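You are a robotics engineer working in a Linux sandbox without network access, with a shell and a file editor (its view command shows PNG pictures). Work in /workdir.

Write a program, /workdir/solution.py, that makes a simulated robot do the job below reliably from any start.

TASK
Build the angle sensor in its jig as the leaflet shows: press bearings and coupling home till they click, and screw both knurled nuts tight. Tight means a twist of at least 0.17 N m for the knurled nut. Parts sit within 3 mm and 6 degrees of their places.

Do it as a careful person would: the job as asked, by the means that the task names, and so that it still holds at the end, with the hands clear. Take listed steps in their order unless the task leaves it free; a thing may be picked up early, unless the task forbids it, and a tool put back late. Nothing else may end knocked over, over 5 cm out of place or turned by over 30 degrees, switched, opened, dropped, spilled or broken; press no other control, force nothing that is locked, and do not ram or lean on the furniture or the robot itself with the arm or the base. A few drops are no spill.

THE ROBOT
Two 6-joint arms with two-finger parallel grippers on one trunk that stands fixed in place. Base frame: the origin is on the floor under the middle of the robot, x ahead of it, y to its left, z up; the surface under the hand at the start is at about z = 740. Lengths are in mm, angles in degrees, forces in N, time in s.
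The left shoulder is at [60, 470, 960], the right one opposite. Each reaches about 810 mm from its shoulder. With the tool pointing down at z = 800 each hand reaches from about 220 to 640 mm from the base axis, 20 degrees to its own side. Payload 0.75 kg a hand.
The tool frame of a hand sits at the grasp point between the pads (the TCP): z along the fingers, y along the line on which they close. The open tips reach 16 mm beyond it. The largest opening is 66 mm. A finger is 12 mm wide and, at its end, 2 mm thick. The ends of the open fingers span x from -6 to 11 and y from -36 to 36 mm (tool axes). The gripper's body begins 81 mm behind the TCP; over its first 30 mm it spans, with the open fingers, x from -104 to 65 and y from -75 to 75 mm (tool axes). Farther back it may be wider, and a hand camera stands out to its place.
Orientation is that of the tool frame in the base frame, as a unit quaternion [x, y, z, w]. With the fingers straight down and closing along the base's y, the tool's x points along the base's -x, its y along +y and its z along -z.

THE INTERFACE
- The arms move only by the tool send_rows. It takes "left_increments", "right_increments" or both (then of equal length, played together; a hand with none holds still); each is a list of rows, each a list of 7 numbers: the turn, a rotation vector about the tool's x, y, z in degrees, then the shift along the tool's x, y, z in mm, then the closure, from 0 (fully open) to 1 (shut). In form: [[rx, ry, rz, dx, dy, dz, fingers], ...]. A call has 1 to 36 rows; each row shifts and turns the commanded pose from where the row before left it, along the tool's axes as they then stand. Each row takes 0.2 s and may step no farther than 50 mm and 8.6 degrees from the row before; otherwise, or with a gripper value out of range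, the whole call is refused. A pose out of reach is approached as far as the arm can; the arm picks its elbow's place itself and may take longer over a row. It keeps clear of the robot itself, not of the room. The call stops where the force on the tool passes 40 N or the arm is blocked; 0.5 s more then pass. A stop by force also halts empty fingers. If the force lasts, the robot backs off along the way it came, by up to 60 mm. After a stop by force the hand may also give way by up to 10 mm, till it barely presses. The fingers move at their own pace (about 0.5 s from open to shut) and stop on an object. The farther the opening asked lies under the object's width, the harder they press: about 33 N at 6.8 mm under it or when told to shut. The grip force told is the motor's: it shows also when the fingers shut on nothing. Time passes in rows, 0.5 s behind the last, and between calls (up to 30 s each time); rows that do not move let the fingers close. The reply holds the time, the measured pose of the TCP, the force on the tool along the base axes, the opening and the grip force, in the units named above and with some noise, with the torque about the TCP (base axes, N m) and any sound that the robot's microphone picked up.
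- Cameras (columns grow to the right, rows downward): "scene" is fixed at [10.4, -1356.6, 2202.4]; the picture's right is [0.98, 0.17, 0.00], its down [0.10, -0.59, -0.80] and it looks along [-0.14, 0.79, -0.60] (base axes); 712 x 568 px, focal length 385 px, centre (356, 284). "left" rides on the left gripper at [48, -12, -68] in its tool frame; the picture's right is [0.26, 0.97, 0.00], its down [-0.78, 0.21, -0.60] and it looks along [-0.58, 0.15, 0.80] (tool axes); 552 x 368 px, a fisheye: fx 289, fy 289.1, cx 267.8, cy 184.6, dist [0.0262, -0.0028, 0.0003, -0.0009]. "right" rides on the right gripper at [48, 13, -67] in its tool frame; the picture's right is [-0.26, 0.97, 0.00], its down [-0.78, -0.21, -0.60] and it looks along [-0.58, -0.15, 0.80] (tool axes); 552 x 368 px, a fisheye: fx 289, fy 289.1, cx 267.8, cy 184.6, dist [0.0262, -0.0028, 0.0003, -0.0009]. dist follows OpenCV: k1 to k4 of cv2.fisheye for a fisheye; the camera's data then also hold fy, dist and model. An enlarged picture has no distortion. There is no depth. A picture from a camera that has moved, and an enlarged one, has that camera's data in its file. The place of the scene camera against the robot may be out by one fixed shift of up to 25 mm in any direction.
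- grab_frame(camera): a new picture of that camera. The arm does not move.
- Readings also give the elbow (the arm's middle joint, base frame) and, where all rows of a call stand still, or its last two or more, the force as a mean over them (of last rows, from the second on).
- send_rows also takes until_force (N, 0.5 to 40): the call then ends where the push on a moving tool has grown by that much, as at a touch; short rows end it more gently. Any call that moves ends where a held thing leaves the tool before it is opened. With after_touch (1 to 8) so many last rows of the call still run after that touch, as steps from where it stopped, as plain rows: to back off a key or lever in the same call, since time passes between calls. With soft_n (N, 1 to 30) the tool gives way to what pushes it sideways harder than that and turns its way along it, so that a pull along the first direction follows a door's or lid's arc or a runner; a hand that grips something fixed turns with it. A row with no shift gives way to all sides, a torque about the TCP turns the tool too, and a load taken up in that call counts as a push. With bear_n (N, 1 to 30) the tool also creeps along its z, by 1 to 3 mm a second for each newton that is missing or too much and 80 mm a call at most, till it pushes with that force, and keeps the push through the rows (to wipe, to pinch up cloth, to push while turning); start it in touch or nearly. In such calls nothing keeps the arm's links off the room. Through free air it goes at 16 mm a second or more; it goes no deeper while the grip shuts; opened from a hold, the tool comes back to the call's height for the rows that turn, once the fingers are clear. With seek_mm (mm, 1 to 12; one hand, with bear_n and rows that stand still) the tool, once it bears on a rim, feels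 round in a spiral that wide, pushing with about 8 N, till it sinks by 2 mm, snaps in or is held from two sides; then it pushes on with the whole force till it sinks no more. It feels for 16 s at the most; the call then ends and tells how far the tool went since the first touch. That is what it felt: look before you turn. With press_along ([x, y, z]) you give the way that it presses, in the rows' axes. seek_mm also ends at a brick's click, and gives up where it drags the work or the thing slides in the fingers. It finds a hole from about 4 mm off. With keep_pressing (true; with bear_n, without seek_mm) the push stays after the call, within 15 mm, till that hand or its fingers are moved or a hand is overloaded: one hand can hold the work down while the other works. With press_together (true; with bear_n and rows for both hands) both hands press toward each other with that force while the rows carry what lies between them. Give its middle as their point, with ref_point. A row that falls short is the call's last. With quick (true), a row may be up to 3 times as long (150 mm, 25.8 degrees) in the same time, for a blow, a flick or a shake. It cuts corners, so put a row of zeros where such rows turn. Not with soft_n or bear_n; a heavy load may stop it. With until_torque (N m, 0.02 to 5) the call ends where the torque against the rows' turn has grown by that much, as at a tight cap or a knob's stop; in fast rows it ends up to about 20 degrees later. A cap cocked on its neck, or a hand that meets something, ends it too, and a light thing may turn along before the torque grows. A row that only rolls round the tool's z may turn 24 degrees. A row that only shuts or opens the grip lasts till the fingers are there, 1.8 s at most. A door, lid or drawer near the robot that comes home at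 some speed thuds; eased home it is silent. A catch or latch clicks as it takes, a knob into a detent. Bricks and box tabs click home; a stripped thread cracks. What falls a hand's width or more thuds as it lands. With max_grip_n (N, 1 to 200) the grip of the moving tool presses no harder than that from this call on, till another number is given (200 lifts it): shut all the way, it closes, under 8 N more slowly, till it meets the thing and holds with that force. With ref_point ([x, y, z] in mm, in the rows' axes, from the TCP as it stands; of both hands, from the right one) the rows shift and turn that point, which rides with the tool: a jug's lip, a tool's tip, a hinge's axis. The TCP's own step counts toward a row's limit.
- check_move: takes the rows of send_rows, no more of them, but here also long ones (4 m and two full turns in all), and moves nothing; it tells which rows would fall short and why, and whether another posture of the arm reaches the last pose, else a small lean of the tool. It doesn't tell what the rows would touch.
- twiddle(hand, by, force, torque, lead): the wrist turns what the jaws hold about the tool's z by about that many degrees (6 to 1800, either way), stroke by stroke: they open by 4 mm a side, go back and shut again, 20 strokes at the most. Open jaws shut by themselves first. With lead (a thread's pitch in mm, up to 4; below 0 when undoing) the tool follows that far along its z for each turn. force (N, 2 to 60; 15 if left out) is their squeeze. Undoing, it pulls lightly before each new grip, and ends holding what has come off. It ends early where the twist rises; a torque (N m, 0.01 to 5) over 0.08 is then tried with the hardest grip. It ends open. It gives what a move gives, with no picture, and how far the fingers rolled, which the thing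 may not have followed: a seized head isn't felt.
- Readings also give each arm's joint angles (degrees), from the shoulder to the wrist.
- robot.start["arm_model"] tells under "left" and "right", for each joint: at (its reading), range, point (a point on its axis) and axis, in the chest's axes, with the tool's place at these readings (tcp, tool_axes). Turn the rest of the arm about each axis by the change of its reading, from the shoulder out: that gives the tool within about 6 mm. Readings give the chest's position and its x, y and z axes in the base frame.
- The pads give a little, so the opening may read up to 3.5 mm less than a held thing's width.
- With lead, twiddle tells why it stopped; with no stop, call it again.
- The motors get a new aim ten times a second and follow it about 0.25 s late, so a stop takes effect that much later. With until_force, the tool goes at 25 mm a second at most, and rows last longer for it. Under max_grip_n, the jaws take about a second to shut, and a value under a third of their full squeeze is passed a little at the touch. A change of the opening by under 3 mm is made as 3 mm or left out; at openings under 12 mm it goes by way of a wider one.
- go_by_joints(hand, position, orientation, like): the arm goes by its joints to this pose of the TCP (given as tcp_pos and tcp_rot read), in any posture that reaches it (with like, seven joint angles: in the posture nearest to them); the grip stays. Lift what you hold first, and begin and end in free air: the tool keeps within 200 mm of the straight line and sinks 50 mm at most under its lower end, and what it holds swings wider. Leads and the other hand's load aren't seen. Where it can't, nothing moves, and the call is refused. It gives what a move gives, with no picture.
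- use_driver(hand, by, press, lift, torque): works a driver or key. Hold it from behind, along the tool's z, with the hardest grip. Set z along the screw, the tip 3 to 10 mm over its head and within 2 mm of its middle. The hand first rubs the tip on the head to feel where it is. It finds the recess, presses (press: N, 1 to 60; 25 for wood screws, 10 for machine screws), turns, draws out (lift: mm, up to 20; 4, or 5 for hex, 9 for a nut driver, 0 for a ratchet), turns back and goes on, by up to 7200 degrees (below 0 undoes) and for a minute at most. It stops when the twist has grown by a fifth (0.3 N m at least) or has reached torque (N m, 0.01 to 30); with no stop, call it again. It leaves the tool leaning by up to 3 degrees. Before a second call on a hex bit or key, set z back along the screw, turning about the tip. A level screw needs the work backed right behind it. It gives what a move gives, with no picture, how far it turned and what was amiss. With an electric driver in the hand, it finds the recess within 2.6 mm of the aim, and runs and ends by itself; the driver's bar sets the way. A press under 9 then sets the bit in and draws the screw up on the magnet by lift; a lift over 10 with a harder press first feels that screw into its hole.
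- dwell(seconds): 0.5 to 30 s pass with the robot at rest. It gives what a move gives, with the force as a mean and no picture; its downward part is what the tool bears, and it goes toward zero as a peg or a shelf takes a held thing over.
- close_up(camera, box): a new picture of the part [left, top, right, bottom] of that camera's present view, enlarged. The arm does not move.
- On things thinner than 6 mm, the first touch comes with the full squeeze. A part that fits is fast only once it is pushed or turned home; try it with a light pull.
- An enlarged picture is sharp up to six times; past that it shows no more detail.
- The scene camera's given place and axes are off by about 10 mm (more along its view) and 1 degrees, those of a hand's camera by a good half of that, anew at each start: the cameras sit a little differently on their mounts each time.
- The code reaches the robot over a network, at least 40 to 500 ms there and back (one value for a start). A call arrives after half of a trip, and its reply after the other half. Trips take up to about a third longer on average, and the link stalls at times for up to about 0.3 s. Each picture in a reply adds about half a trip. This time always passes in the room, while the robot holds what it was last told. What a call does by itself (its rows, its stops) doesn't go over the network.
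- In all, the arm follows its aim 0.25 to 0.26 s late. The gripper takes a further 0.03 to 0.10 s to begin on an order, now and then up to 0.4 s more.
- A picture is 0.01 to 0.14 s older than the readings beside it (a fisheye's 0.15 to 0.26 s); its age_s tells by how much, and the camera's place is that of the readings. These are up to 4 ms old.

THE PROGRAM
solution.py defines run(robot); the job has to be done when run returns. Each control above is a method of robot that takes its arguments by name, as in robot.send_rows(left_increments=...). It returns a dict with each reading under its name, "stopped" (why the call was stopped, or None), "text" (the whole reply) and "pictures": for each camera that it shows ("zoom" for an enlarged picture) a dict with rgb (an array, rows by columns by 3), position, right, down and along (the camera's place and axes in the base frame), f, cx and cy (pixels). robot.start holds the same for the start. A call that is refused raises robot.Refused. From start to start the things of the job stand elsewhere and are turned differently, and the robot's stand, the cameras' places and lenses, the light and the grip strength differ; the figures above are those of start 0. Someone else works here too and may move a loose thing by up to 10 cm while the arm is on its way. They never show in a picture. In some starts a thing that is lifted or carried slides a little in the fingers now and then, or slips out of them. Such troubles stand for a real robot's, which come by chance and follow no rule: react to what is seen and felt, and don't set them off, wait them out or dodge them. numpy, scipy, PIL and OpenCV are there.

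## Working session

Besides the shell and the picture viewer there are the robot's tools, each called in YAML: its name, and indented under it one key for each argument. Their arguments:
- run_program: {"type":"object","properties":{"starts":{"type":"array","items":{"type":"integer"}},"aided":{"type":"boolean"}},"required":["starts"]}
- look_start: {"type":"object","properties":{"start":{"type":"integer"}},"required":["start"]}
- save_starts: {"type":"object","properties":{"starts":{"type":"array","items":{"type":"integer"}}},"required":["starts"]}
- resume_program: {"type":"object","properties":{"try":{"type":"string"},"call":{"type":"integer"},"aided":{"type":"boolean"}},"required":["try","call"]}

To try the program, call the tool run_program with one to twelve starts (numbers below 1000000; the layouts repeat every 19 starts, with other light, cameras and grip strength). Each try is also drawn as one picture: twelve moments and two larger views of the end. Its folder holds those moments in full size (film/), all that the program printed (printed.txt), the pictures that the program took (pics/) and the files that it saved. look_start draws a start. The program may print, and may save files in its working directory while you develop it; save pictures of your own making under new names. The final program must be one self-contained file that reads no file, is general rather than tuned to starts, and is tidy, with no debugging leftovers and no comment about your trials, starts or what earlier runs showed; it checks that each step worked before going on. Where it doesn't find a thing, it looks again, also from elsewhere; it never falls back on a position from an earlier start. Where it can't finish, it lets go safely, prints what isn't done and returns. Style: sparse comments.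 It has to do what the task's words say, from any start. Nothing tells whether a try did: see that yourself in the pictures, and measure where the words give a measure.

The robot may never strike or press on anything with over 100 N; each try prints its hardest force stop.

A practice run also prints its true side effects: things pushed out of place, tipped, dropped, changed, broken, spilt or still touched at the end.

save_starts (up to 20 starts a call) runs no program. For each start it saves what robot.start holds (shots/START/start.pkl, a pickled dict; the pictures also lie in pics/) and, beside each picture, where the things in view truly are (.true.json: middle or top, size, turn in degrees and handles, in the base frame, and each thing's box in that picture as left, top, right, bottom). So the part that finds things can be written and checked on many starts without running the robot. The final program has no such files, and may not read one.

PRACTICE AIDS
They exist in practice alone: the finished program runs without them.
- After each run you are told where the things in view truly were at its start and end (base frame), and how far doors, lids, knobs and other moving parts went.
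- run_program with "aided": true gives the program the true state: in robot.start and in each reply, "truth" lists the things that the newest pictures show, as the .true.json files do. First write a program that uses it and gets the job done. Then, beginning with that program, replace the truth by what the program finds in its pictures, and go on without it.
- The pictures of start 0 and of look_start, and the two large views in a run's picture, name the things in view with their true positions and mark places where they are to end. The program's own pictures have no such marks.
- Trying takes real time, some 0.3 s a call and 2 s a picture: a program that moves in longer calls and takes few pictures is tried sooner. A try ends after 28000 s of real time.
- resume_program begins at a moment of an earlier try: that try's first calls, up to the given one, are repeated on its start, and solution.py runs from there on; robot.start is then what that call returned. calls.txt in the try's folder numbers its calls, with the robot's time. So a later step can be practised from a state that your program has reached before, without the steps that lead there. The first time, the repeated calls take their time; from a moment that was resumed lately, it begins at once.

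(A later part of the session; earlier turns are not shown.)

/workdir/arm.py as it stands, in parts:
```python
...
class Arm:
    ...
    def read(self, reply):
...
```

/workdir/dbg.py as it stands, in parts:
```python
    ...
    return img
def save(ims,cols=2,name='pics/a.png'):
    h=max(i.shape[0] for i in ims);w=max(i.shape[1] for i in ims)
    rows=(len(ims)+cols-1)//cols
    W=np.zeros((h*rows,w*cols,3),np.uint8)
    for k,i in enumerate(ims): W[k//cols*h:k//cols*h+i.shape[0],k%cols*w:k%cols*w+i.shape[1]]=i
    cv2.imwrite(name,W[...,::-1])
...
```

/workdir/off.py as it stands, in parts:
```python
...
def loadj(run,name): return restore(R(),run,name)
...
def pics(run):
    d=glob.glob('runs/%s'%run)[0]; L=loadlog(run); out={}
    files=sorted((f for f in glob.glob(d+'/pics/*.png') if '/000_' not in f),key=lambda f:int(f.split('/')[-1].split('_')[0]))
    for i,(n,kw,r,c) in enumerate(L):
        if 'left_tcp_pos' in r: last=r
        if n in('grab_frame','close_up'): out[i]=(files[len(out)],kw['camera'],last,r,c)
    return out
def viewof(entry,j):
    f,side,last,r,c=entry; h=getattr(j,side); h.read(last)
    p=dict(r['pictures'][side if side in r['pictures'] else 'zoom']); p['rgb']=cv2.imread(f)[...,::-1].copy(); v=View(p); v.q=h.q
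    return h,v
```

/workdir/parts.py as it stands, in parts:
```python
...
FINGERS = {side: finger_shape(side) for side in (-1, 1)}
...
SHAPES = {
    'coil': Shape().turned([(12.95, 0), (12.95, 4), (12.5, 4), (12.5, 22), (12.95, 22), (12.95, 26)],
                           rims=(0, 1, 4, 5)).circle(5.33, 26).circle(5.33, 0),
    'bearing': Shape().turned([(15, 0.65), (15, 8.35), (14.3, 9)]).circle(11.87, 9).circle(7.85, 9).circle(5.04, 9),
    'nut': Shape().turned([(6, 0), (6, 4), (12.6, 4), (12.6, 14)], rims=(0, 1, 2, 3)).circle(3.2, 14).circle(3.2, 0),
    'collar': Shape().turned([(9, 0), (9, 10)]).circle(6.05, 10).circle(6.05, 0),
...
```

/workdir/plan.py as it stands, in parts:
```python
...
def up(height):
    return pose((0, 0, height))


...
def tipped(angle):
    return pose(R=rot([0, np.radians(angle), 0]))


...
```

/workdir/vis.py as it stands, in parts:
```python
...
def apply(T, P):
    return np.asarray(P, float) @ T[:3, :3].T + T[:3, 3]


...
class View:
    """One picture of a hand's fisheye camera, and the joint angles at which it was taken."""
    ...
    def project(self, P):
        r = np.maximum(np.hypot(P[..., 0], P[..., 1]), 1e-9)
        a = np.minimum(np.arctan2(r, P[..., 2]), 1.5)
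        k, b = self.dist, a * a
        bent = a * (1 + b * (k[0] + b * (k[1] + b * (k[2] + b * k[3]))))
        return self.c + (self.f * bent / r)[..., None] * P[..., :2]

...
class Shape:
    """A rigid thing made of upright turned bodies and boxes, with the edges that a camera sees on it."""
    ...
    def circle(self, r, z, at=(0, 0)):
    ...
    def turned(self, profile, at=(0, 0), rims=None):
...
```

```bash
cd /workdir && awk '/MOUNT collar/{f=1} /MOUNT pillar/{f=0} f' runs/046_start45/out.txt | cut -c1-200; for s in 54 55 56 57 58 59 60 61 62 63 64; do echo == $s; awk '/MOUNT collar/{f=1} /MOUNT pillar/{f=0} f' runs/046_start$s/out.txt | grep 'hover\|lower to 68' | cut -c1-200; done; grep -h 'INSPECT rotor' runs/04[46]*/out.txt
```

```text
== MOUNT collar None 461.5 309
plan collar 11.65 [ 441.44 -269.14  745.49] [-0.03  0.64 -0.77]
  sight kit tray share 0.68 odd 4.8 [ 0.66 -0.91  0.92  0.08  0.11 -0.04] [0.2  0.13 0.12 0.1  0.08 0.13]
  examine 0.64 [ 0.09 -0.18 -0.02 -0.    0.   -0.  ]
  sight kit tray share 0.68 odd 2.8 [ 0.1  -0.15 -0.32  0.03  0.06  0.17] [0.09 0.12 0.08 0.07 0.05 0.07]
  examine 0.66 [-0.05  0.16 -0.02 -0.   -0.    0.  ]
  down t 474.6 miss [ 0.14 -0.4  -0.5  -0.16 -0.19 -0.28] F [-4.1 -0.8  2.7] gap 33.0 0.0  []
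  shut t 476.0 miss [ 0.66 -0.11 -0.39 -0.12 -0.24 -0.39] F [-1.06 -0.22  0.59] gap 16.5 27.8  []
  load share 0.69 [ 0.09  0.27  0.32  0.03 -0.09 -0.  ] proof 39.1 39.1
  seat merit 8.08
  load share 0.68 [ 0.05 -0.   -0.    0.18 -0.15 -0.  ] proof 38.8 38.8
  sight plate share 0.64 odd 1.8 [ 0.81  0.14  0.    0.04 -0.16  0.01] [0.15 0.1  0.15 0.09 0.1  0.11]
  load share 0.68 [ 0.01  0.02 -0.    0.01 -0.04  0.  ] proof 38.7 38.7
  sight plate share 0.66 odd 0.9 [-0.15 -0.16 -0.02 -0.07  0.02 -0.01] [0.11 0.07 0.11 0.07 0.09 0.08]
  hover [ 0.19  0.26 77.85] 489.5
  lower to 68.0 extra 0.0 [ 0.03  0.02 68.85] F [1.7 1.7 1. ]
  lower to 60.9 extra 0.0 [ 0.3   0.34 60.9 ] F [-4.5 -5.3  0.6]
  lower to 52.9 extra 0.0 [ 0.68  0.36 55.08] F [1.3 1.2 1.2]
  lower to 47.1 extra 0.0 [ 0.57  0.05 49.86] F [1.1 0.4 0.5]
  lower to 41.9 extra 0.0 [ 0.31 -0.24 44.25] F [2.  1.1 2.2]
  lower to 36.3 extra 0.0 [ 2.47  1.56 42.85] F [0.9 0.8 1.4]
  lower to 36.3 extra 2.0 [-0.41 -0.62 34.64] F [-0.9 -0.4  0.4]
  lower to 31.0 extra 0.0 [-0.37 -0.24 31.29] F [-4.4 -5.1  1.5]
  sight plate share 0.66 odd 1.4 [ 0.51  0.35  0.01  0.01 -0.05 -0.02] [0.09 0.06 0.08 0.06 0.08 0.09]
INSPECT collar 0.78 [ 0.04  0.02 -0.22  0.11 -0.05 -0.  ] [([540.0, 0.0, 796.0], 0)]
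CHECKPOINT s9 call 338
== 54
  hover [-0.43  0.09 77.39] 527.0
  lower to 68.0 extra 0.0 [-0.41  0.09 68.55] F [1.4 0.1 1.2]
== 55
  hover [ 0.24  0.37 76.63] 535.5
  lower to 68.0 extra 0.0 [ 0.34 -0.01 69.07] F [1.8 1.5 1.2]
== 56
  hover [-0.18 -0.52 76.57] 491.6
  lower to 68.0 extra 0.0 [-0.85  0.46 67.45] F [-2.  -2.5  0.9]
== 57
  hover [ 0.1  -0.07 77.58] 542.4
  lower to 68.0 extra 0.0 [-1.25 -0.91 68.56] F [1.2 1.7 2.5]
== 58
  hover [-0.42 -0.22 76.71] 511.6
  lower to 68.0 extra 0.0 [-0.47 -0.4  68.23] F [-0.4 -0.6  0.4]
== 59
  hover [ 0.18  0.21 77.66] 434.4
  lower to 68.0 extra 0.0 [-1.79 -1.23 67.52] F [-1.5 -1.5  0.6]
== 60
  hover [ 0.01 -0.43 77.12] 594.8
  lower to 68.0 extra 0.0 [ 0.69  0.48 68.86] F [1.3 1.2 2.3]
== 61
  hover [-0.19 -0.37 75.47] 462.7
  lower to 68.0 extra 0.0 [ 0.56  0.43 68.57] F [-0.8  0.   1.5]
== 62
  hover [ 0.05  0.3  78.87] 459.6
  lower to 68.0 extra 0.0 [-0.27  0.37 68.91] F [0.4 1.1 2. ]
== 63
  hover [ 0.17  0.12 76.46] 500.5
  lower to 68.0 extra 0.0 [ 0.87 -0.43 69.39] F [0.1 0.5 1.8]
== 64
  hover [-0.77 -0.11 75.89] 486.1
  lower to 68.0 extra 0.0 [ 0.36  0.17 70.17] F [1.6 1.2 1.7]
  lower to 68.0 extra 2.0 [ 0.29 -0.34 67.64] F [1.1 0.6 2. ]
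INSPECT rotor 0.69 [-0.17 -0.21  0.26  0.02  0.04 -0.  ] [([540.0, 0.0, 797.0], 0)]
INSPECT rotor 0.63 [-0.6  -0.01  0.45 -0.18 -0.01 -0.  ] [([540.0, -1.0, 797.0], 0)]
INSPECT rotor 0.54 [-0.41  0.05  0.54  0.32  0.29 -0.  ] [([540.0, 1.0, 797.0], 0)]
INSPECT rotor 0.74 [ 0.11  0.73 -0.07  0.12  0.12  0.  ] [([541.0, 1.0, 797.0], 0)]
INSPECT rotor 0.64 [-0.18  0.11  0.64 -0.31 -0.01  0.  ] [([540.0, 1.0, 797.0], 0)]
INSPECT rotor 0.68 [ 0.09 -0.24 -0.05  0.07  0.05 -0.  ] [([540.0, -1.0, 797.0], 0)]
INSPECT rotor 0.70 [-0.22  0.22 -0.21  0.15  0.22  0.  ] [([540.0, 0.0, 797.0], 0)]
INSPECT rotor 0.52 [ 0.17  0.08  0.25  0.2  -0.05  0.  ] [([541.0, 0.0, 797.0], 0)]
INSPECT rotor 0.63 [ 0.26 -0.07  0.08 -0.14 -0.13  0.  ] [([540.0, 1.0, 797.0], 0)]
INSPECT rotor 0.66 [-0.16 -0.47  0.   -0.03  0.02  0.  ] [([541.0, 0.0, 797.0], 0)]
INSPECT rotor 0.69 [-0.37 -0.27 -0.02 -0.49  0.05 -0.  ] [([540.0, 0.0, 797.0], 0)]
INSPECT rotor 0.66 [ 0.04 -0.09  0.31  0.01 -0.1  -0.  ] [([541.0, -1.0, 797.0], 0)]
INSPECT rotor 0.69 [ 0.17 -0.06 -0.18 -0.23 -0.2   0.  ] [([540.0, 0.0, 797.0], 0)]
INSPECT rotor 0.64 [ 0.05 -0.18  0.26  0.2  -0.08  0.  ] [([541.0, 0.0, 797.0], 0)]
INSPECT rotor 0.61 [ 0.1  -0.26 -0.04  0.21 -0.12 -0.  ] [([540.0, 0.0, 797.0], 0)]
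INSPECT rotor 0.66 [ 0.09 -0.24 -0.22 -0.09 -0.15  0.  ] [([540.0, 0.0, 797.0], 0)]
INSPECT rotor 0.66 [-0.17 -0.2   0.15  0.02 -0.13 -0.  ] [([540.0, 0.0, 797.0], 0)]
INSPECT rotor 0.67 [ 0.24  0.23  0.1   0.11 -0.22 -0.  ] [([540.0, 0.0, 797.0], 0)]
INSPECT rotor 0.69 [-0.33 -0.25  0.39 -0.1   0.47  0.  ] [([541.0, 0.0, 797.0], 0)]
INSPECT rotor 0.58 [-0.22  0.09  0.18 -0.02 -0.13 -0.  ] [([540.0, -1.0, 797.0], 0)]
INSPECT rotor 0.68 [-0.03 -0.09 -0.02 -0.02  0.09  0.  ] [([540.0, -1.0, 797.0], 0)]
INSPECT rotor 0.68 [-0.12  0.02 -0.02  0.16 -0.06  0.  ] [([540.0, -1.0, 797.0], 0)]
INSPECT rotor 0.58 [ 0.1  -0.73  0.48  0.   -0.04  0.  ] [([540.0, -1.0, 797.0], 0)]
INSPECT rotor 0.68 [ 0.33 -0.24 -0.15  0.03 -0.18 -0.  ] [([540.0, 0.0, 797.0], 0)]
```

```bash
cd /workdir && cat vis.py; cat off.py ev7.py
```

```text
import copy
from collections import namedtuple

import cv2
import numpy as np
from scipy.spatial import ConvexHull
from scipy.spatial.transform import Rotation as Rot

Match = namedtuple('Match', 'T share proof doubt')


def rot(v):
    return cv2.Rodrigues(np.asarray(v, float))[0]


def rotvec(R):
    return Rot.from_matrix(R).as_rotvec()


def pose(p=(0, 0, 0), R=None):
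    T = np.eye(4)
    T[:3, 3] = p
    if R is not None:
        T[:3, :3] = R
    return T


def inv(T):
    return pose(-T[:3, :3].T @ T[:3, 3], T[:3, :3].T)


def apply(T, P):
    return np.asarray(P, float) @ T[:3, :3].T + T[:3, 3]


def yawed(p, yaw):
    return pose(p, rot([0, 0, np.radians(yaw)]))


def heading_of(way):
    return np.degrees(np.arctan2(way[1], way[0]))


def twist(x, centre=(0, 0, 0)):
    """Shift x[:3] (mm) and turn x[3:] (degrees) about a centre."""
    R = rot(np.radians(x[3:]))
    return pose(centre - R @ centre + x[:3], R)


def untwist(T, centre=(0, 0, 0)):
    return np.r_[apply(T, centre) - centre, np.degrees(rotvec(T[:3, :3]))]


class View:
    """One picture of a hand's fisheye camera, and the joint angles at which it was taken."""

    def __init__(self, pic, q=None):
        self.img = cv2.GaussianBlur(pic['rgb'].astype(np.float32), (0, 0), 0.7)
        self.h, self.w = self.img.shape[:2]
        self.f, self.c, self.dist = pic['f'], np.array([pic['cx'], pic['cy']]) - 0.5, pic['dist']
        axes = np.array([pic['right'], pic['down'], pic['along']], float).T
        self.read = pose(pic['position'], Rot.from_matrix(axes).as_matrix())
        self.q, self.maps = q, None

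    def halved(self):
        small = copy.copy(self)
        small.img = cv2.resize(self.img, (self.w // 2, self.h // 2), interpolation=cv2.INTER_AREA)
        small.h, small.w = small.img.shape[:2]
        small.f, small.c, small.maps = self.f / 2, (self.c - 0.5) / 2, None
        return small

    def project(self, P):
        r = np.maximum(np.hypot(P[..., 0], P[..., 1]), 1e-9)
        a = np.minimum(np.arctan2(r, P[..., 2]), 1.5)
        k, b = self.dist, a * a
        bent = a * (1 + b * (k[0] + b * (k[1] + b * (k[2] + b * k[3]))))
        return self.c + (self.f * bent / r)[..., None] * P[..., :2]

    def inside(self, uv, margin=2):
        return ((uv >= margin) & (uv <= np.array([self.w, self.h]) - 1 - margin)).all(-1)

    def sample(self, uv):
        uv = np.asarray(uv, np.float32)
        flat = uv.reshape(len(uv), -1, 2)
        out = cv2.remap(self.img, flat, None, cv2.INTER_LINEAR, borderMode=cv2.BORDER_REPLICATE)
        return out.reshape(uv.shape[:-1] + (3,))


class Shape:
    """A rigid thing made of upright turned bodies and boxes, with the edges that a camera sees on it."""

    def __init__(self):
        self.points, self.tangents, self.steps = [], [], []
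        self.flanks, self.cones, self.hulls = [], [], []

    def circle(self, r, z, at=(0, 0)):
        n = 24 if r < 7 else 48
        a = np.arange(n) * 2 * np.pi / n
        c, s = np.cos(a), np.sin(a)
        self.points.append(np.c_[at[0] + r * c, at[1] + r * s, np.full(n, z)])
        self.tangents.append(np.c_[-s, c, 0 * a])
        self.steps.append(np.full(n, 2 * np.pi * r / n))
        return self

    def line(self, a, b, n=None):
        a, b = np.array(a, float), np.array(b, float)
        size = np.linalg.norm(b - a)
        n = n or max(3, int(size / 3))
        self.points.append(a + (np.arange(n)[:, None] + 0.5) / n * (b - a))
        self.tangents.append(np.tile((b - a) / size, (n, 1)))
        self.steps.append(np.full(n, size / n))
        return self

    def turned(self, profile, at=(0, 0), rims=None):
        for (r0, z0), (r1, z1) in zip(profile, profile[1:]):
            if z1 > z0:
                self.cones.append((*at, r0, z0, r1, z1))
                if z1 - z0 > 2.5 and abs(r1 - r0) < 0.2 * (z1 - z0):
                    self.flanks.append((*at, r0, z0, r1, z1))
        for i, (r, z) in enumerate(profile):
            if rims is None or i in rims:
                self.circle(r, z, at)
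        return self

    def box(self, low, high, edges=True):
        (x0, y0, z0), (x1, y1, z1) = low, high
        self.hulls.append(np.c_[np.r_[np.eye(3), -np.eye(3)], np.r_[-np.array(high), low]])
        corners = [(x0, y0), (x1, y0), (x1, y1), (x0, y1)]
        for a, b in zip(corners, corners[1:] + corners[:1]) if edges else ():
            self.line((*a, z1), (*b, z1)).line((*a, z0), (*b, z0))
        return self

    def solid(self, corners):
        self.hulls.append(np.unique(ConvexHull(corners).equations.round(6), axis=0))
        return self

    def edges(self, eye):
        """Points, tangents and spacings of all edges, with the outlines seen from eye."""
        P, D, S = list(self.points), list(self.tangents), list(self.steps)
        for x, y, r0, z0, r1, z1 in self.flanks:
            n = max(3, int((z1 - z0) / 1.5 + 0.3))
            t = (np.arange(n)[:, None] + 0.5) / n
            far = max(np.hypot(eye[0] - x, eye[1] - y), r0 + 1e-3)
            for side in (-1, 1):
                a = np.arctan2(eye[1] - y, eye[0] - x) + side * np.arccos(r0 / far)
                low, high = (np.array([x + r * np.cos(a), y + r * np.sin(a), z]) for r, z in ((r0, z0), (r1, z1)))
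                P.append(low + t * (high - low))
                D.append(np.tile((high - low) / np.linalg.norm(high - low), (n, 1)))
                S.append(np.full(n, (z1 - z0) / n))
        return np.concatenate(P), np.concatenate(D), np.concatenate(S)

    def distance(self, P):
        """Rough distance of points that come from above; whatever lies lower than all of them is left out."""
        floor, gaps = P[:, 2].min() + 0.5, [99.0]
        for H in self.hulls:
            H = H[H[:, 2] > -0.5]
            if -H[H[:, 2].argmax(), 3] > floor:
                gaps.append((P @ H[:, :3].T + H[:, 3]).max(1).min())
        for x, y, r0, _, r1, top in self.cones:
            if top > floor:
                gaps.append(np.maximum(np.hypot(P[:, 0] - x, P[:, 1] - y) - max(r0, r1), P[:, 2] - top).min())
        return min(gaps)

    def hides(self, eye, P, slack=-0.15):
        """Whether the shape, grown by slack, lies between eye and each point."""
        d = P - eye
        hit = np.zeros(len(P), bool)
        for H in self.hulls:
            k = d @ H[:, :3].T
            t = -(H[:, :3] @ eye + H[:, 3] - slack) / np.where(np.abs(k) < 1e-9, 1e-9, k)
            hit |= np.where(k < 0, t, 0).max(1).clip(0) < np.where(k >= 0, t, 1).min(1).clip(None, 1)
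        if self.cones:
            x, y, r0, z0, r1, z1 = np.array(self.cones).T[:, :, None]
            dz = np.where(np.abs(d[:, 2]) < 1e-6, 1e-6, d[:, 2])
            ta, tb = (z0 - slack - eye[2]) / dz, (z1 + slack - eye[2]) / dz
            t0, t1 = np.minimum(ta, tb).clip(0), np.maximum(ta, tb).clip(None, 1)
            ex, ey, slope = eye[0] - x, eye[1] - y, (r1 - r0) / (z1 - z0)
            re, rd = r0 + slack + slope * (eye[2] - z0), slope * dz
            a = d[:, 0] ** 2 + d[:, 1] ** 2 - rd ** 2
            b = ex * d[:, 0] + ey * d[:, 1] - re * rd
            c = ex ** 2 + ey ** 2 - re ** 2
            mid = np.clip(-b / np.maximum(a, 1e-9), t0, np.maximum(t0, t1))
            gap = np.min([a * t * t + 2 * b * t + c for t in (t0, t1, mid)], 0)
            hit |= ((t0 < t1) & (gap < 0)).any(0)
        return hit


def hidden(eye, P, things, slack):
    out = np.zeros(len(P), bool)
    for shape, T in things:
        B = inv(T)
        out |= shape.hides(apply(B, eye), apply(B, P), slack)
    return out


def seen_edges(view, things, blockers, spacing=3.0):
    """Visible edge points of things, in the camera's frame, with picture normals and weights."""
    eye, found = np.zeros(3), []
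    for shape, T in things:
        P, D, S = shape.edges(inv(T)[:3, 3])
        found.append((apply(T, P), D @ T[:3, :3].T, S))
    P, D, S = map(np.concatenate, zip(*found))
    uv = view.project(P)
    index = np.flatnonzero(view.inside(uv, 4) & (P[:, 2] > 5))
    index = index[~hidden(eye, P[index], things, -0.15)]
    index = index[~hidden(eye, P[index], blockers, 0.8)]
    P, uv = P[index], uv[index]
    along = (view.project(P + 0.01 * D[index]) - uv) * 100
    size = np.maximum(np.linalg.norm(along, axis=1), 1e-9)
    normal = np.c_[along[:, 1], -along[:, 0]] / size[:, None]
    length = size * S[index]
    weight = np.minimum(1, length / spacing)
    if len(things) == 1:
        # Edges that fall together in the picture count only once.
        off = uv - uv[:, None]
        across = (off * normal[:, None]).sum(-1) ** 2
        near = np.exp(-across / 8 - ((off ** 2).sum(-1) - across) / 50) * (normal @ normal.T) ** 4
        weight = weight / np.maximum(1, near @ length / 12.5)
    return P, uv, normal, weight


def edge_profiles(view, uv, normal, reach):
    """Contrast across each edge point at whole-pixel offsets from -reach to reach."""
    across = np.arange(-reach - 1, reach + 2)[None, :, None, None] * normal[:, None, None]
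    along = np.array([-1.5, 0, 1.5])[None, None, :, None] * (normal[:, ::-1] * [-1, 1])[:, None, None]
    patch = view.sample(uv[:, None, None] + across + along)
    line = patch.mean(2)
    step = np.linalg.norm(line[:, 2:] - line[:, :-2], axis=-1)
    skew = np.linalg.norm(patch[:, 1:-1, 2] - patch[:, 1:-1, 0], axis=-1) / 1.5
    return step, skew, line[:, 1:-1].mean(-1)


def edge_peaks(view, uv, normal, reach, count=4):
    """Offsets and strengths (0 to 1) of the clearest edges across each point."""
    g, skew, light = edge_profiles(view, uv, normal, reach + 1)
    a, b, c = g[:, :-2], g[:, 1:-1], g[:, 2:]
    clear = np.maximum(b - 1.5 * skew[:, 1:-1], 0) / (8 + 0.15 * light[:, 1:-1])
    strength = np.where((b > a) & (b >= c), clear ** 2 / (1 + clear ** 2), 0)
    offset = np.arange(-reach, reach + 1) + 0.5 * (a - c) / np.minimum(a - 2 * b + c, -1e-6)
    best = np.argsort(-strength, 1)[:, :count]
    return np.take_along_axis(offset, best, 1).clip(-99, 99), np.take_along_axis(strength, best, 1)


def soft_match(shift, offset, strength, sigma):
    """Residual and weight of each edge point, shared among the edges near it."""
    r = offset - shift[:, None]
    w = strength * np.exp(-0.5 * (r / sigma) ** 2)
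    total = w.sum(1)
    return (w * r).sum(1) / np.maximum(total, 1e-9), total / (total + 0.15)


def fit(view, things, T, spread, centre=(0, 0, 0), blockers=(), reach=8, prior=None):
    """Refines T, the pose of things in the camera's frame, on the picture's edges.

    spread is the doubt of the prior pose in mm and degrees along the things' axes, about centre.
    Gives the pose, the share of edges that were found, the weight of that proof, and the doubt that is left."""
    prior = T if prior is None else prior
    spread = np.asarray(spread, float)
    W = np.diag(spread ** -2.0) if spread.ndim == 1 else np.linalg.inv(spread)
    centre = np.asarray(centre, float)
    found, total, H = 0, 0, W
    for span in [reach] + [r for r in (10, 5) if r < reach] + [3]:
        P, uv, normal, weight = seen_edges(view, [(s, T @ B) for s, B in things], blockers)
        if not len(P):
            break
        local = apply(inv(T), P)
        J = np.stack([((view.project(apply(T @ twist(x, centre), local)) - uv) * normal).sum(1) * 100
                      for x in np.eye(6) / 100], 1)
        offset, strength = edge_peaks(view, uv, normal, span)
        x, x0 = np.zeros(6), untwist(inv(T) @ prior, centre)
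        for sigma in np.geomspace(span / 2, max(0.7, span / 5), 8):
            r, w = soft_match(J @ x, offset, strength, sigma)
            gain = w * weight / (6 * sigma ** 2)
            H = J.T @ (J * gain[:, None]) + W
            x += np.linalg.solve(H, J.T @ (gain * r) + W @ (x0 - x))
        T = T @ twist(x, centre)
        found, total = (w * weight).sum(), weight.sum()
    return Match(T, found / (total + 10), found - total / 4, np.linalg.inv(H))


def edge_maps(view):
    """How much each pixel looks like an edge, for eight directions."""
    gx, gy = (cv2.Sobel(view.img, -1, *d, scale=0.25) for d in ((1, 0), (0, 1)))
    floor = 8 + 0.15 * view.img.mean(2)
    maps = []
    for a in np.arange(8) * np.pi / 8:
        c, s = np.cos(a), np.sin(a)
        clear = np.linalg.norm(gx * c + gy * s, axis=2) - 1.5 * np.linalg.norm(gy * c - gx * s, axis=2)
        clear = (clear.clip(0) / floor).astype(np.float32) ** 2
        m = cv2.GaussianBlur(cv2.dilate(clear / (1 + clear), np.ones((3, 3))), (0, 0), 1.2)
        maps.append(np.pad(m - cv2.blur(m, (25, 25)), 1))
    return np.array(maps)


def outline(view, things, T, blockers, count):
    """A fair sample of the visible edge points, and the direction of each in the picture."""
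    P, _, normal, weight = seen_edges(view, [(s, T @ B) for s, B in things], blockers)
    if len(P) < 10:
        return None, None
    pick = np.searchsorted(np.cumsum(weight), (np.arange(count) + 0.5) / count * weight.sum())
    return P[pick], np.round(np.arctan2(normal[pick, 1], normal[pick, 0]) / np.pi * 8).astype(int) % 8


def likeness(view, P, way):
    """How well each set of points lies on edges of the picture."""
    if view.maps is None:
        view.maps = edge_maps(view)
    at = np.rint(view.project(P)).astype(int) + 1
    return view.maps[way, at[..., 1].clip(0, view.h + 1), at[..., 0].clip(0, view.w + 1)].mean(1)


def search(view, things, T, turns, shifts, blockers=(), keep=3, count=300):
    """The likeliest of the poses that these turns and shifts, in the camera's frame, make of T."""
    P, way = outline(view, things, T, blockers, count)
    if P is None:
        return [T]
    score = [likeness(view, P @ turns[i:i + 1000].transpose(0, 2, 1) + shifts[i:i + 1000, None], way)
             for i in range(0, len(turns), 1000)]
    best, seen = [], []
    for i in np.argsort(-np.concatenate(score))[:300]:
        at = view.project(P @ turns[i].T + shifts[i])
        if all(np.linalg.norm(at - other, axis=1).mean() > 6 for other in seen):
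            seen.append(at)
            best.append(pose(shifts[i], turns[i]) @ T)
        if len(best) == keep:
            break
    return best


def lattice(*axes):
    return np.stack(np.meshgrid(*axes, indexing='ij'), -1).reshape(-1, len(axes))


def swing(view, things, T, blockers=(), reach=40, keep=3):
    """The likeliest poses that a turn of the camera by up to reach pixels would give."""
    grid = np.arange(-reach, reach + 1, 2.0) / view.f
    turns = Rot.from_rotvec(lattice(grid, grid, [0])).as_matrix()
    return search(view, things, T, turns, np.zeros((len(turns), 3)), blockers, keep)
import sys,pickle,glob,os
src=''.join(open(f).read() for f in 'vis.py parts.py arm.py hand.py plan.py dev.py x.py task.py'.split())
exec(src)
import dbg
class R:
    base=0; log=[0]
    def note(s,**k): pass
def loadj(run,name): return restore(R(),run,name)
def loadlog(run): return pickle.load(open(glob.glob('runs/%s*'%run)[0]+'/log.pkl','rb'))
def pics(run):
    d=glob.glob('runs/%s'%run)[0]; L=loadlog(run); out={}
    files=sorted((f for f in glob.glob(d+'/pics/*.png') if '/000_' not in f),key=lambda f:int(f.split('/')[-1].split('_')[0]))
    for i,(n,kw,r,c) in enumerate(L):
        if 'left_tcp_pos' in r: last=r
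        if n in('grab_frame','close_up'): out[i]=(files[len(out)],kw['camera'],last,r,c)
    return out
def viewof(entry,j):
    f,side,last,r,c=entry; h=getattr(j,side); h.read(last)
    p=dict(r['pictures'][side if side in r['pictures'] else 'zoom']); p['rgb']=cv2.imread(f)[...,::-1].copy(); v=View(p); v.q=h.q
    return h,v
exec(open('ev3.py').read().split("if __name__")[0])
import io,contextlib,re
SHAPES['bench']=SHAPES['bench and trunk']
def upgrade(j,run):
    P=pics(run)
    for h in j.left,j.right:
        if not hasattr(h,'first_views'):
            h.shunned=[]; h.first_views=[viewof(e,j)[1] for e in [e for e in P.values() if e[1]==h.side][:4]]
    for p in j.parts:
        p.reversed=up(p.height)@tipped(180)
        if p.doubt!=TIDY: p.doubt=FALLEN
    return P
def episodes(run):
    txt=open('runs/%s/out.txt'%run).read()
    for m in re.finditer(r"CHECKPOINT (t\d+) call \d+\n((?:(?!plan |CHECKPOINT|== ).*\n)*)",txt):
        calls=[int(l.split()[-1]) for l in m.group(2).split('\n') if l.startswith('found')]
        if calls: yield m.group(1),calls
if __name__=='__main__':
  for run in sys.argv[1:]:
    for ck,calls in episodes(run):
        j=loadj(run,ck); P=upgrade(j,run); part=[p for p in j.parts if p.state=='missing'][0]; L=loadlog(run); line=[]
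        for c in calls[:5]:
            h,v=viewof(P[c],j); out=io.StringIO(); t0=time.time()
            with contextlib.redirect_stdout(out):
                for fr in h.places: j.sight(h,v,fr,part)
                s,T=j.spot(h,v,part,[j.where(h,part)])
            tr=[t for t in P[c][3].get('truth',[]) if part.kind in t['name'].split()[-1]]
            known=[apply(j.where(h,p),(0,0,p.height/2)) for p in j.parts if p is not part and p.kind==part.kind and p.frame in h.places]
            tr=[t for t in tr if all(np.linalg.norm(k-t['centre'])>20 for k in known)]
            res='-'
            if T is not None:
                m=apply(T,(0,0,part.height/2)); tilt=np.degrees(np.arccos(T[2,2])); hit=[t for t in tr if np.linalg.norm(m-t['centre'])<24]
                dt=hit and min(abs(tilt-hit[0]['tilt']),abs(180-tilt-hit[0]['tilt']) if part.kind in TWO_WAY else 999)
                res=('ok' if dt<10 else 'TILT%d/%d'%(tilt,hit[0]['tilt'])) if hit else 'FALSE%s'%m.round().astype(int)
            line.append('%d:%.2f %s%s'%(c,s,res,'' if tr else '(unseen)'))
            open('/tmp/ev7_%s.txt'%run,'a').write('%s %d %s\n%s'%(ck,c,[(t['centre'],t['tilt']) for t in tr],out.getvalue()))
            if s>0.56 and res=='ok': break
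        print(run[-2:],ck,part.kind,' | '.join(line),'t%.0f'%(time.time()-t0),flush=True)
```

```bash
cd /workdir && cat dbg.py | head -50; cat > /tmp/a.py <<'E'
exec(open('off.py').read())
P=pics('046_start62'); print([c for c in P if 660<c<720])
ims=[]
for c in [c for c in P if 670<c<716]:
    f,side,last,r,cc=P[c]; im=cv2.imread(f); v=View(dict(r['pictures'][side],rgb=im))
    d=cc.get('draw',[]); T=[x[0][0][1] for x in d if x[0][0][0]=='nut']
    if not T: continue
    uv=v.project(apply(T[-1 if c!=673 else 0],(0,0,7))).astype(int); x0=np.clip(uv[0]-60,0,552-120); y0=np.clip(uv[1]-60,0,368-120)
    im=cv2.resize(im[y0:y0+120,x0:x0+120],None,fx=3,fy=3,interpolation=cv2.INTER_CUBIC); cv2.putText(im,str(c),(4,14),0,.5,(0,255,255)); ims.append(im)
while len(ims)%4: ims.append(0*ims[0])
cv2.imwrite('pics/a.png',np.vstack([np.hstack(ims[i:i+4]) for i in range(0,len(ims),4)]))
E
python3 /tmp/a.py
```

```text
from vis import *
import json,pickle,glob
np.set_printoptions(precision=2,suppress=True,linewidth=170)
def load(f):
    d=json.load(open(f.replace('.png','.json'))); d['rgb']=cv2.imread(f)[...,::-1].copy(); v=View(d); v.name=f; return v
def overlay(view,things,blockers=(),scale=2,color=(255,0,255),img=None,gamma=1):
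    if img is None:
        img=cv2.resize(view.rgb,None,fx=scale,fy=scale,interpolation=cv2.INTER_CUBIC)
        if gamma!=1: img=(255*(img/255.)**gamma).astype(np.uint8)
    if not things: return img
    P,uv,n,w,_=seen_edges(view,things,blockers)
    for p in (uv+.5)*scale-.5: cv2.circle(img,tuple(np.rint(p*16).astype(int)),12,color,-1,cv2.LINE_AA,4)
    return img
def save(ims,cols=2,name='pics/a.png'):
    h=max(i.shape[0] for i in ims);w=max(i.shape[1] for i in ims)
    rows=(len(ims)+cols-1)//cols
    W=np.zeros((h*rows,w*cols,3),np.uint8)
    for k,i in enumerate(ims): W[k//cols*h:k//cols*h+i.shape[0],k%cols*w:k%cols*w+i.shape[1]]=i
    cv2.imwrite(name,W[...,::-1])
def calib(make,p0,groups,Ts,blockers=None,spans=(6,4,3,3),centre=np.zeros(3),sp=None,posesp=None,per=None,T00=None):
    """make(p)->things; groups: list of lists of views; Ts: pose of things in camera frame"""
    keys=list(p0); p=np.array([p0[k] for k in keys],float); n=len(p); m=len(groups); Ts=list(Ts); pin=p.copy(); T0=list(Ts)
    mk=lambda p:make(dict(zip(keys,p)))
    if T00 is not None: T0=T00
    for span in spans:
        th0=mk(p); ths0=[mk(p+.001*e) for e in np.eye(n)]; rows=[]
        for gi,(g,T) in enumerate(zip(groups,Ts)):
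            def pts(th): return np.concatenate([apply(T@B,s.edges(inv(T@B)[:3,3])[0]) for s,B in th])
            for v in g:
                th=per(th0,v) if per else th0; ths=[per(t,v) for t in ths0] if per else ths0
                PP=[pts(t) for t in ths]; N=len(pts(th))
                P,uv,nm,w,idx=seen_edges(v,[(s,T@B) for s,B in th],getattr(v,'block',()))
                if not len(P): continue
                J=np.zeros((len(P),n+6*m)); loc=apply(inv(T),P)
                for k in range(n):
                    if len(PP[k])==N: J[:,k]=((v.project(PP[k][idx])-uv)*nm).sum(1)*1000
                for k,x in enumerate(np.eye(6)/100): J[:,n+6*gi+k]=((v.project(apply(T@twist(x,centre),loc))-uv)*nm).sum(1)*100
                rows.append((J,w,*edge_peaks(v,uv,nm,span)))
        J,wt,off,st=map(np.concatenate,zip(*rows)); x=np.zeros(n+6*m)
        W=np.diag(np.r_[[1/(sp or {}).get(k,3)**2 for k in keys],np.tile(1/np.array(posesp if posesp is not None else [30.]*6)**2,m)])
        x0=np.r_[pin-p,np.concatenate([untwist(inv(T)@t0,centre) for T,t0 in zip(Ts,T0)])]
        for sg in np.geomspace(span/2,max(.7,span/5),10):
            r,w=soft_match(J@x,off,st,sg); gain=w*wt/(6*sg**2)
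            H=J.T@(J*gain[:,None])+W; x+=np.linalg.solve(H,J.T@(gain*r)+W@(x0-x))
        p=p+x[:n]; Ts=[T@twist(x[n+6*i:n+6*i+6],centre) for i,T in enumerate(Ts)]
    sd=np.sqrt(np.diag(np.linalg.inv(H)))
    print(' '.join(f'{k}={v:.2f}({s:.2f})' for k,v,s in zip(keys,p,sd)),'share %.2f rms %.2f'%((w*wt).sum()/wt.sum(),np.sqrt((w*wt*r*r).sum()/(w*wt).sum())))
    return dict(zip(keys,p)),Ts
[665, 673, 676, 681, 685, 689, 692, 697, 700, 703, 714, 717]
```

View /workdir/pics/a.png

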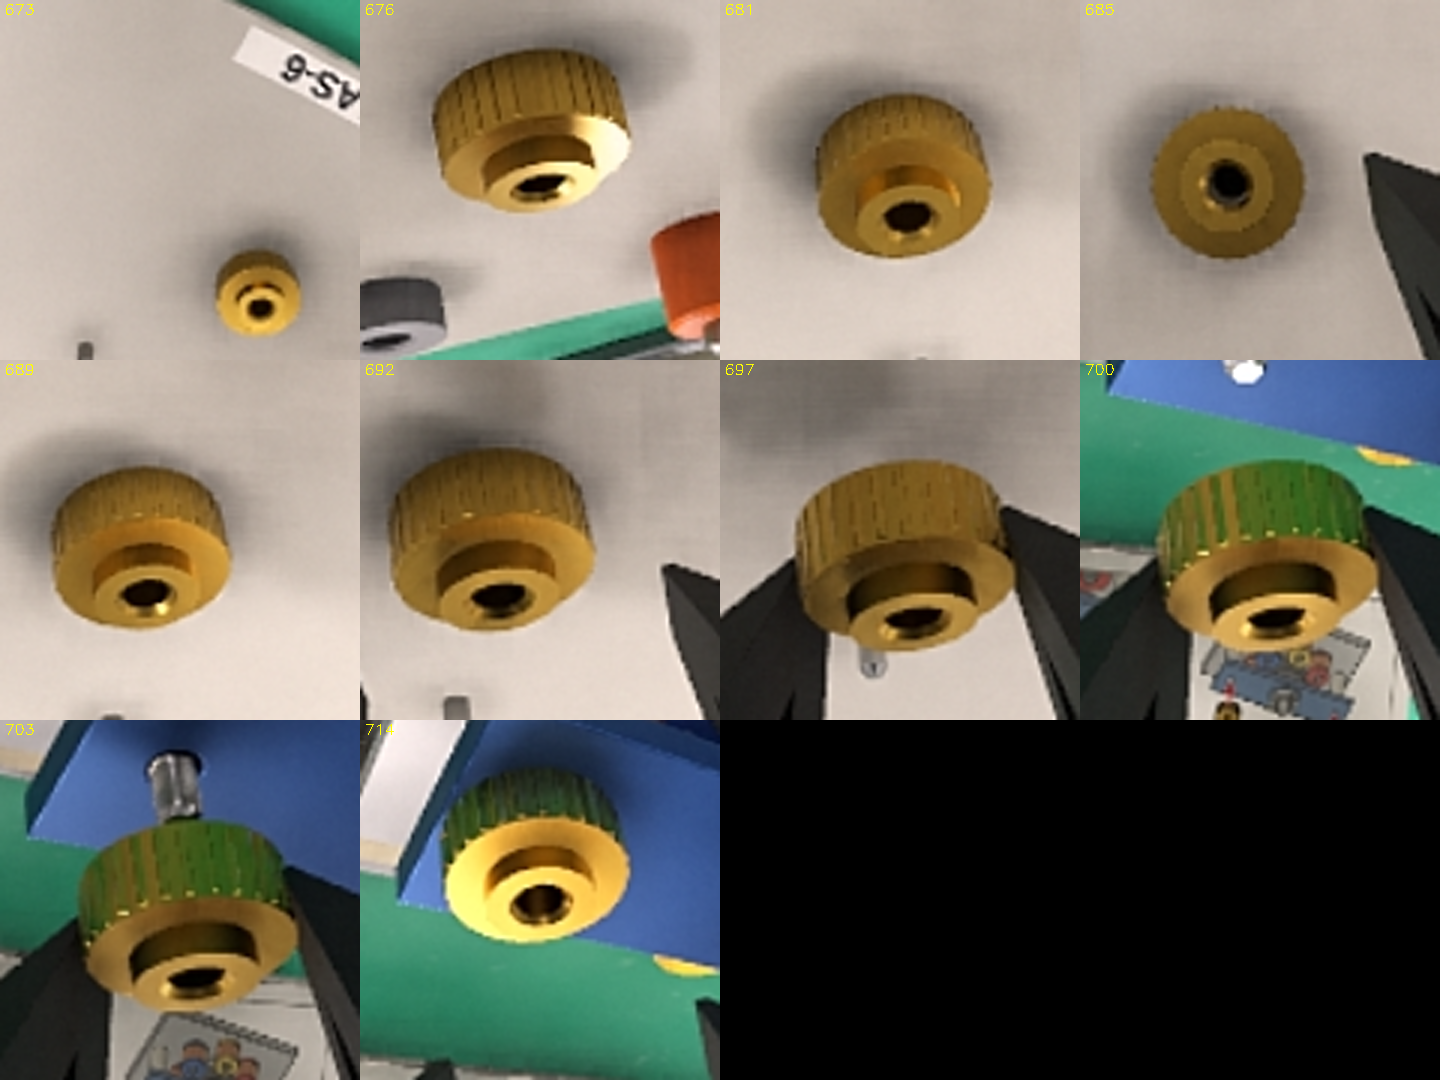

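```bash
cd /workdir && cat > /tmp/a.py <<'E'
exec(open('off.py').read())
run='046_start62'; P=pics(run); j=loadj(run,'t686')
def mk(r,h,hole,ch=None):
    s=Shape().turned([(r,0),(r,h),(12.6,h),(12.6,h+10)],rims=(0,1,2,3)).circle(3.2,h+10).circle(hole,0)
    return s
data=[]
for c in (676,681,685,689,692,697,714):
    h,v=viewof(P[c],j); d=P[c][4]['draw']; Ts=[x for x in d if x[0][0][0]=='nut']
    blockers=h.blockers(False)
    best=max((fit(v,[(mk(7.3,4,3.6),np.eye(4))],x[0][0][1]@G,[3,3,3,6,6,3],blockers=blockers) for x in Ts[::5] for G in (np.eye(4),up(18)@tipped(180),up(14)@tipped(180))),key=lambda f:f.proof)
    data.append((v,best.T,blockers)); print(c,best.share,best.proof,best.T[:3,2])
def tot(*a):
    return [fit(v,[(mk(*a),np.eye(4))],T,[3,3,3,6,6,3],blockers=b,reach=4).proof for v,T,b in data]
for r in (6,6.5,7,7.25,7.5,7.75,8): t=tot(r,4,3.6); print('r',r,np.array(t),sum(t))
for h in (3,3.5,4,4.5,5): t=tot(7.3,h,3.6); print('h',h,np.array(t),sum(t))
for o in (2.6,2.9,3.2,3.5,3.8,4.1,4.4): t=tot(7.3,4,o); print('o',o,np.array(t),sum(t))
E
python3 /tmp/a.py
```

```text
676 0.6638271468671967 60.582070004072854 [-0.18 -0.98  0.07]
681 0.5574660087467713 46.301797364101574 [-0.13 -0.9   0.41]
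685 0.6756248805751549 49.43038195797811 [ 0.08 -0.16  0.98]
689 0.6190464882889373 54.66318805742623 [-0.12 -0.94  0.32]
692 0.6631638100715582 64.39604464817606 [-0.13 -0.9   0.42]
697 0.6791379745878134 59.62735274089907 [-0.14 -0.89  0.43]
714 0.29797323577830226 7.419185608364074 [ 0.12  0.86 -0.5 ]
r 6 [32.72 36.25 30.19 38.26 32.32 22.17  7.41] 199.33032862280663
r 6.5 [40.74 38.49 36.45 42.45 41.53 31.62  7.41] 238.70341716344572
r 7 [55.99 43.73 43.95 51.9  59.85 51.45  7.41] 314.2817510419606
r 7.25 [60.18 45.78 49.06 54.28 63.62 58.67  7.41] 339.0073534602098
r 7.5 [62.16 47.2  49.85 54.48 65.3  59.81  7.41] 346.200796502099
r 7.75 [61.   47.6  47.58 53.39 62.88 57.07  7.41] 336.9427959110413
r 8 [56.43 43.89 41.33 50.27 58.33 52.73  7.41] 310.395604075418
h 3 [51.23 47.76 49.8  51.12 49.36 46.16  7.38] 302.8132219638465
h 3.5 [58.31 47.77 49.36 54.81 59.73 54.94  7.44] 332.36218571419107
h 4 [60.59 45.88 49.59 54.59 64.32 59.67  7.41] 342.0431246610918
h 4.5 [53.91 45.29 49.72 52.2  60.56 52.42  7.32] 321.4177198413762
h 5 [43.11 41.77 50.1  47.18 51.15 38.57  7.21] 279.09417480194236
o 2.6 [54.6  44.93 46.78 52.19 59.05 52.67  7.41] 317.6494787611452
o 2.9 [55.92 45.16 46.03 53.12 58.95 53.06  7.41] 319.63597326572324
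o 3.2 [58.28 46.93 48.12 54.32 60.28 55.28  7.41] 330.6143474521736
o 3.5 [59.95 46.89 49.07 54.62 63.4  58.8   7.41] 340.15228147930424
o 3.8 [61.72 46.99 50.01 55.48 65.26 61.34  7.41] 348.2201968741211
o 4.1 [62.13 47.64 51.12 55.86 66.83 61.88  7.41] 352.87268920877636
o 4.4 [62.2  48.45 51.63 56.53 65.95 61.07  7.41] 353.2323994617307
```

```bash
cd /workdir && python3 - <<'E'
from ed import *
print(open('ed.py').read())
E
cat > /tmp/a.py <<'E'
exec(open('off.py').read())
import re
from multiprocessing import Pool
S=SHAPES
def one(run):
    P=pics(run); txt=open('runs/%s/out.txt'%run).read(); marks=[(m.group(1),int(m.group(2))) for m in re.finditer(r'== MOUNT (\w+) \w+ [\d.]+ (\d+)',txt)]
    out=[]
    for k,(kind,a) in enumerate(marks[:-1]):
        if kind not in('collar','pillar','bridge'): continue
        for c in P:
            if not a<c<=marks[k+1][1]: continue
            f,side,last,r,cc=P[c]; d=[x for x in cc.get('draw',[]) if x[0][0][0]=='plate']
            if not d: continue
            things,bl=d[-1]; p=dict(r['pictures'][side]); p['rgb']=cv2.imread(f)[...,::-1].copy(); v=View(p)
            fing=[(FINGERS[n] if n in FINGERS else S[n],B) for n,B in bl]
            rot_=[B for n,B in things if n=='rotor']
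            if not rot_: continue
            oth=[(S[n],B) for n,B in things if n!='rotor']
            m=fit(v,[(S['rotor'],np.eye(4))],rot_[0],[0.5,0.5,0.5,1.5,1.5,1],blockers=fing+oth,reach=5)
            tot=(m.proof-10*m.share)/(m.share-0.25) if abs(m.share-.25)>1e-3 else -1
            out.append('%s:%.2f/%d'%(kind[0],m.share,tot))
    return run[-2:]+' '+' '.join(out)
runs=[os.path.basename(d) for d in sorted(glob.glob('runs/04[46]_*'))]
with Pool(4) as p:
    for l in p.map(one,runs): print(l)
E
nproc; python3 /tmp/a.py
```

```text
def sub(f, old, new):
    s=open(f).read(); assert s.count(old)==1,(f,old,s.count(old)); open(f,'w').write(s.replace(old,new))
def block(f, a, b, new):
    s=open(f).read(); i=s.index(a); k=s.index(b,i) if b else len(s); open(f,'w').write(s[:i]+new+s[k:])

2
30 c:0.62/93 c:0.60/120 c:0.53/106 p:0.30/54 p:0.31/54 p:0.42/79 p:0.45/82 p:0.54/113 p:0.53/114 p:0.56/93 b:0.58/56 b:0.49/57 b:0.47/60 b:0.57/52
31 c:0.57/95 c:0.56/120 c:0.60/150 c:0.52/101 p:0.58/67 p:0.59/86 p:0.57/89 p:0.60/85 p:0.49/117 p:0.50/118 p:0.50/105 b:0.54/60 b:0.48/65 b:0.48/65 b:0.58/55
32 c:0.51/136 c:0.49/142 c:0.48/140 p:0.44/58 p:0.59/88 p:0.58/89 p:0.44/100 p:0.46/125 p:0.46/125 b:0.46/61 b:0.35/63 b:0.46/63 b:0.44/64
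33 c:0.58/98 c:0.60/109 c:0.51/95 p:0.34/54 p:0.57/88 p:0.59/79 p:0.48/110 p:0.51/123 p:0.46/125 b:0.46/38 b:0.44/37 b:0.46/39 b:0.53/55
34 c:0.61/95 c:0.64/108 c:0.64/103 p:0.51/46 p:0.57/75 p:0.55/73 p:0.41/107 p:0.48/121 p:0.49/123 b:0.38/27 b:0.38/25 b:0.50/32 b:0.56/78 b:0.51/54
35 c:0.59/104 c:0.58/113 c:0.53/117 p:0.42/55 p:0.60/69 p:0.60/82 p:0.42/116 p:0.45/122 p:0.44/122 b:0.58/54 b:0.62/48 b:0.52/52 b:0.53/49
36 c:0.63/112 c:0.63/115 c:0.57/109 p:0.51/47 p:0.58/78 p:0.62/78 p:0.49/117 p:0.49/124 p:0.50/126 b:0.49/44 b:0.42/36 b:0.46/48 b:0.40/53
37 c:0.57/132 c:0.51/144 c:0.51/138 p:0.48/71 p:0.56/88 p:0.54/90 p:0.47/112 p:0.46/115 p:0.48/109 b:0.43/64 b:0.45/72 b:0.51/66 b:0.40/58
38 c:0.63/110 c:0.57/112 c:0.58/110 p:0.63/57 p:0.65/85 p:0.65/58 p:0.51/125 p:0.50/128 p:0.50/131 b:0.54/63 b:0.53/60 b:0.56/61 b:0.58/54
39 c:0.63/130 c:0.58/139 c:0.54/140 p:0.56/73 p:0.62/90 p:0.65/94 p:0.54/96 p:0.49/121 p:0.47/120 b:0.51/76 b:0.49/70 b:0.52/64 b:0.51/68
40 c:0.60/77 c:0.63/72 c:0.60/94 p:0.54/28 p:0.50/50 p:0.50/51 p:0.56/107 p:0.53/63 p:0.51/79 p:0.51/83 b:0.25/4 b:0.20/5 b:0.17/6 b:0.47/57
41 c:0.59/120 c:0.57/124 c:0.50/121 p:0.48/74 p:0.60/86 p:0.58/91 p:0.50/117 p:0.51/120 p:0.50/121 b:0.48/65 b:0.44/59 b:0.45/63 b:0.47/60
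45 c:0.63/90 c:0.62/105 c:0.60/114 p:0.55/38 p:0.56/52 p:0.63/71 p:0.51/78 p:0.52/95 p:0.55/130 b:0.48/36 b:0.40/19 b:0.37/18 b:0.47/55
54 c:0.63/101 c:0.63/114 c:0.60/126 p:0.33/53 p:0.38/59 p:0.56/100 p:0.49/114 p:0.51/87 p:0.55/64 b:0.52/56 b:0.49/49 b:0.53/52 b:0.50/50
55 c:0.58/126 c:0.59/138 c:0.51/137 p:0.43/69 p:0.59/87 p:0.59/119 p:0.49/119 p:0.49/123 p:0.48/94 b:0.47/58 b:0.42/54 b:0.48/63 b:0.51/59
56 c:0.57/136 c:0.57/131 c:0.51/134 p:0.60/77 p:0.57/90 p:0.58/141 p:0.56/111 p:0.49/112 p:0.46/74 b:0.52/75 b:0.56/86 b:0.56/68 b:0.53/60
57 c:0.61/86 c:0.60/111 c:0.51/117 p:0.37/62 p:0.43/67 p:0.60/99 p:0.51/114 p:0.53/120 p:0.55/80 b:0.58/48 b:0.55/44 b:0.49/41 b:0.52/52
58 c:0.61/107 c:0.60/121 c:0.55/128 p:0.53/51 p:0.61/71 p:0.60/99 p:0.50/116 p:0.50/98 p:0.45/50 b:0.42/34 b:0.44/33 b:0.54/47 b:0.56/59
59 c:0.62/81 c:0.61/84 c:0.57/107 p:0.41/22 p:0.44/67 p:0.61/89 p:0.49/88 p:0.52/112 p:0.50/84 b:0.35/15 b:0.29/10 b:0.24/9 b:0.53/68 b:0.48/55
60 c:0.53/129 c:0.52/142 c:0.42/141 p:0.55/79 p:0.55/88 p:0.46/112 p:0.47/116 p:0.46/120 p:0.45/86 b:0.40/65 b:0.39/60 b:0.44/62 b:0.40/60
61 c:0.61/101 c:0.63/121 c:0.53/117 p:0.25/51 p:0.57/85 p:0.58/98 p:0.50/115 p:0.54/117 p:0.52/65 b:0.55/72 b:0.59/54 b:0.53/56 b:0.55/50
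62 c:0.53/130 c:0.54/159 c:0.54/139 p:0.59/86 p:0.60/91 p:0.52/142 p:0.49/116 p:0.47/118 p:0.52/112 b:0.00/0 b:0.04/1 b:0.51/71 b:0.47/61 b:0.53/57 b:0.58/71
63 c:0.54/129 c:0.47/152 c:0.46/138 p:0.52/84 p:0.54/87 p:0.49/141 p:0.39/110 p:0.43/112 p:0.43/73 p:0.43/67 b:0.00/0 b:0.24/94
64 c:0.67/101 c:0.69/104 c:0.63/110 p:0.35/50 p:0.44/67 p:0.60/93 p:0.58/76 p:0.52/88 p:0.59/96 b:0.53/35 b:0.46/22 b:0.33/21 b:0.51/52
```

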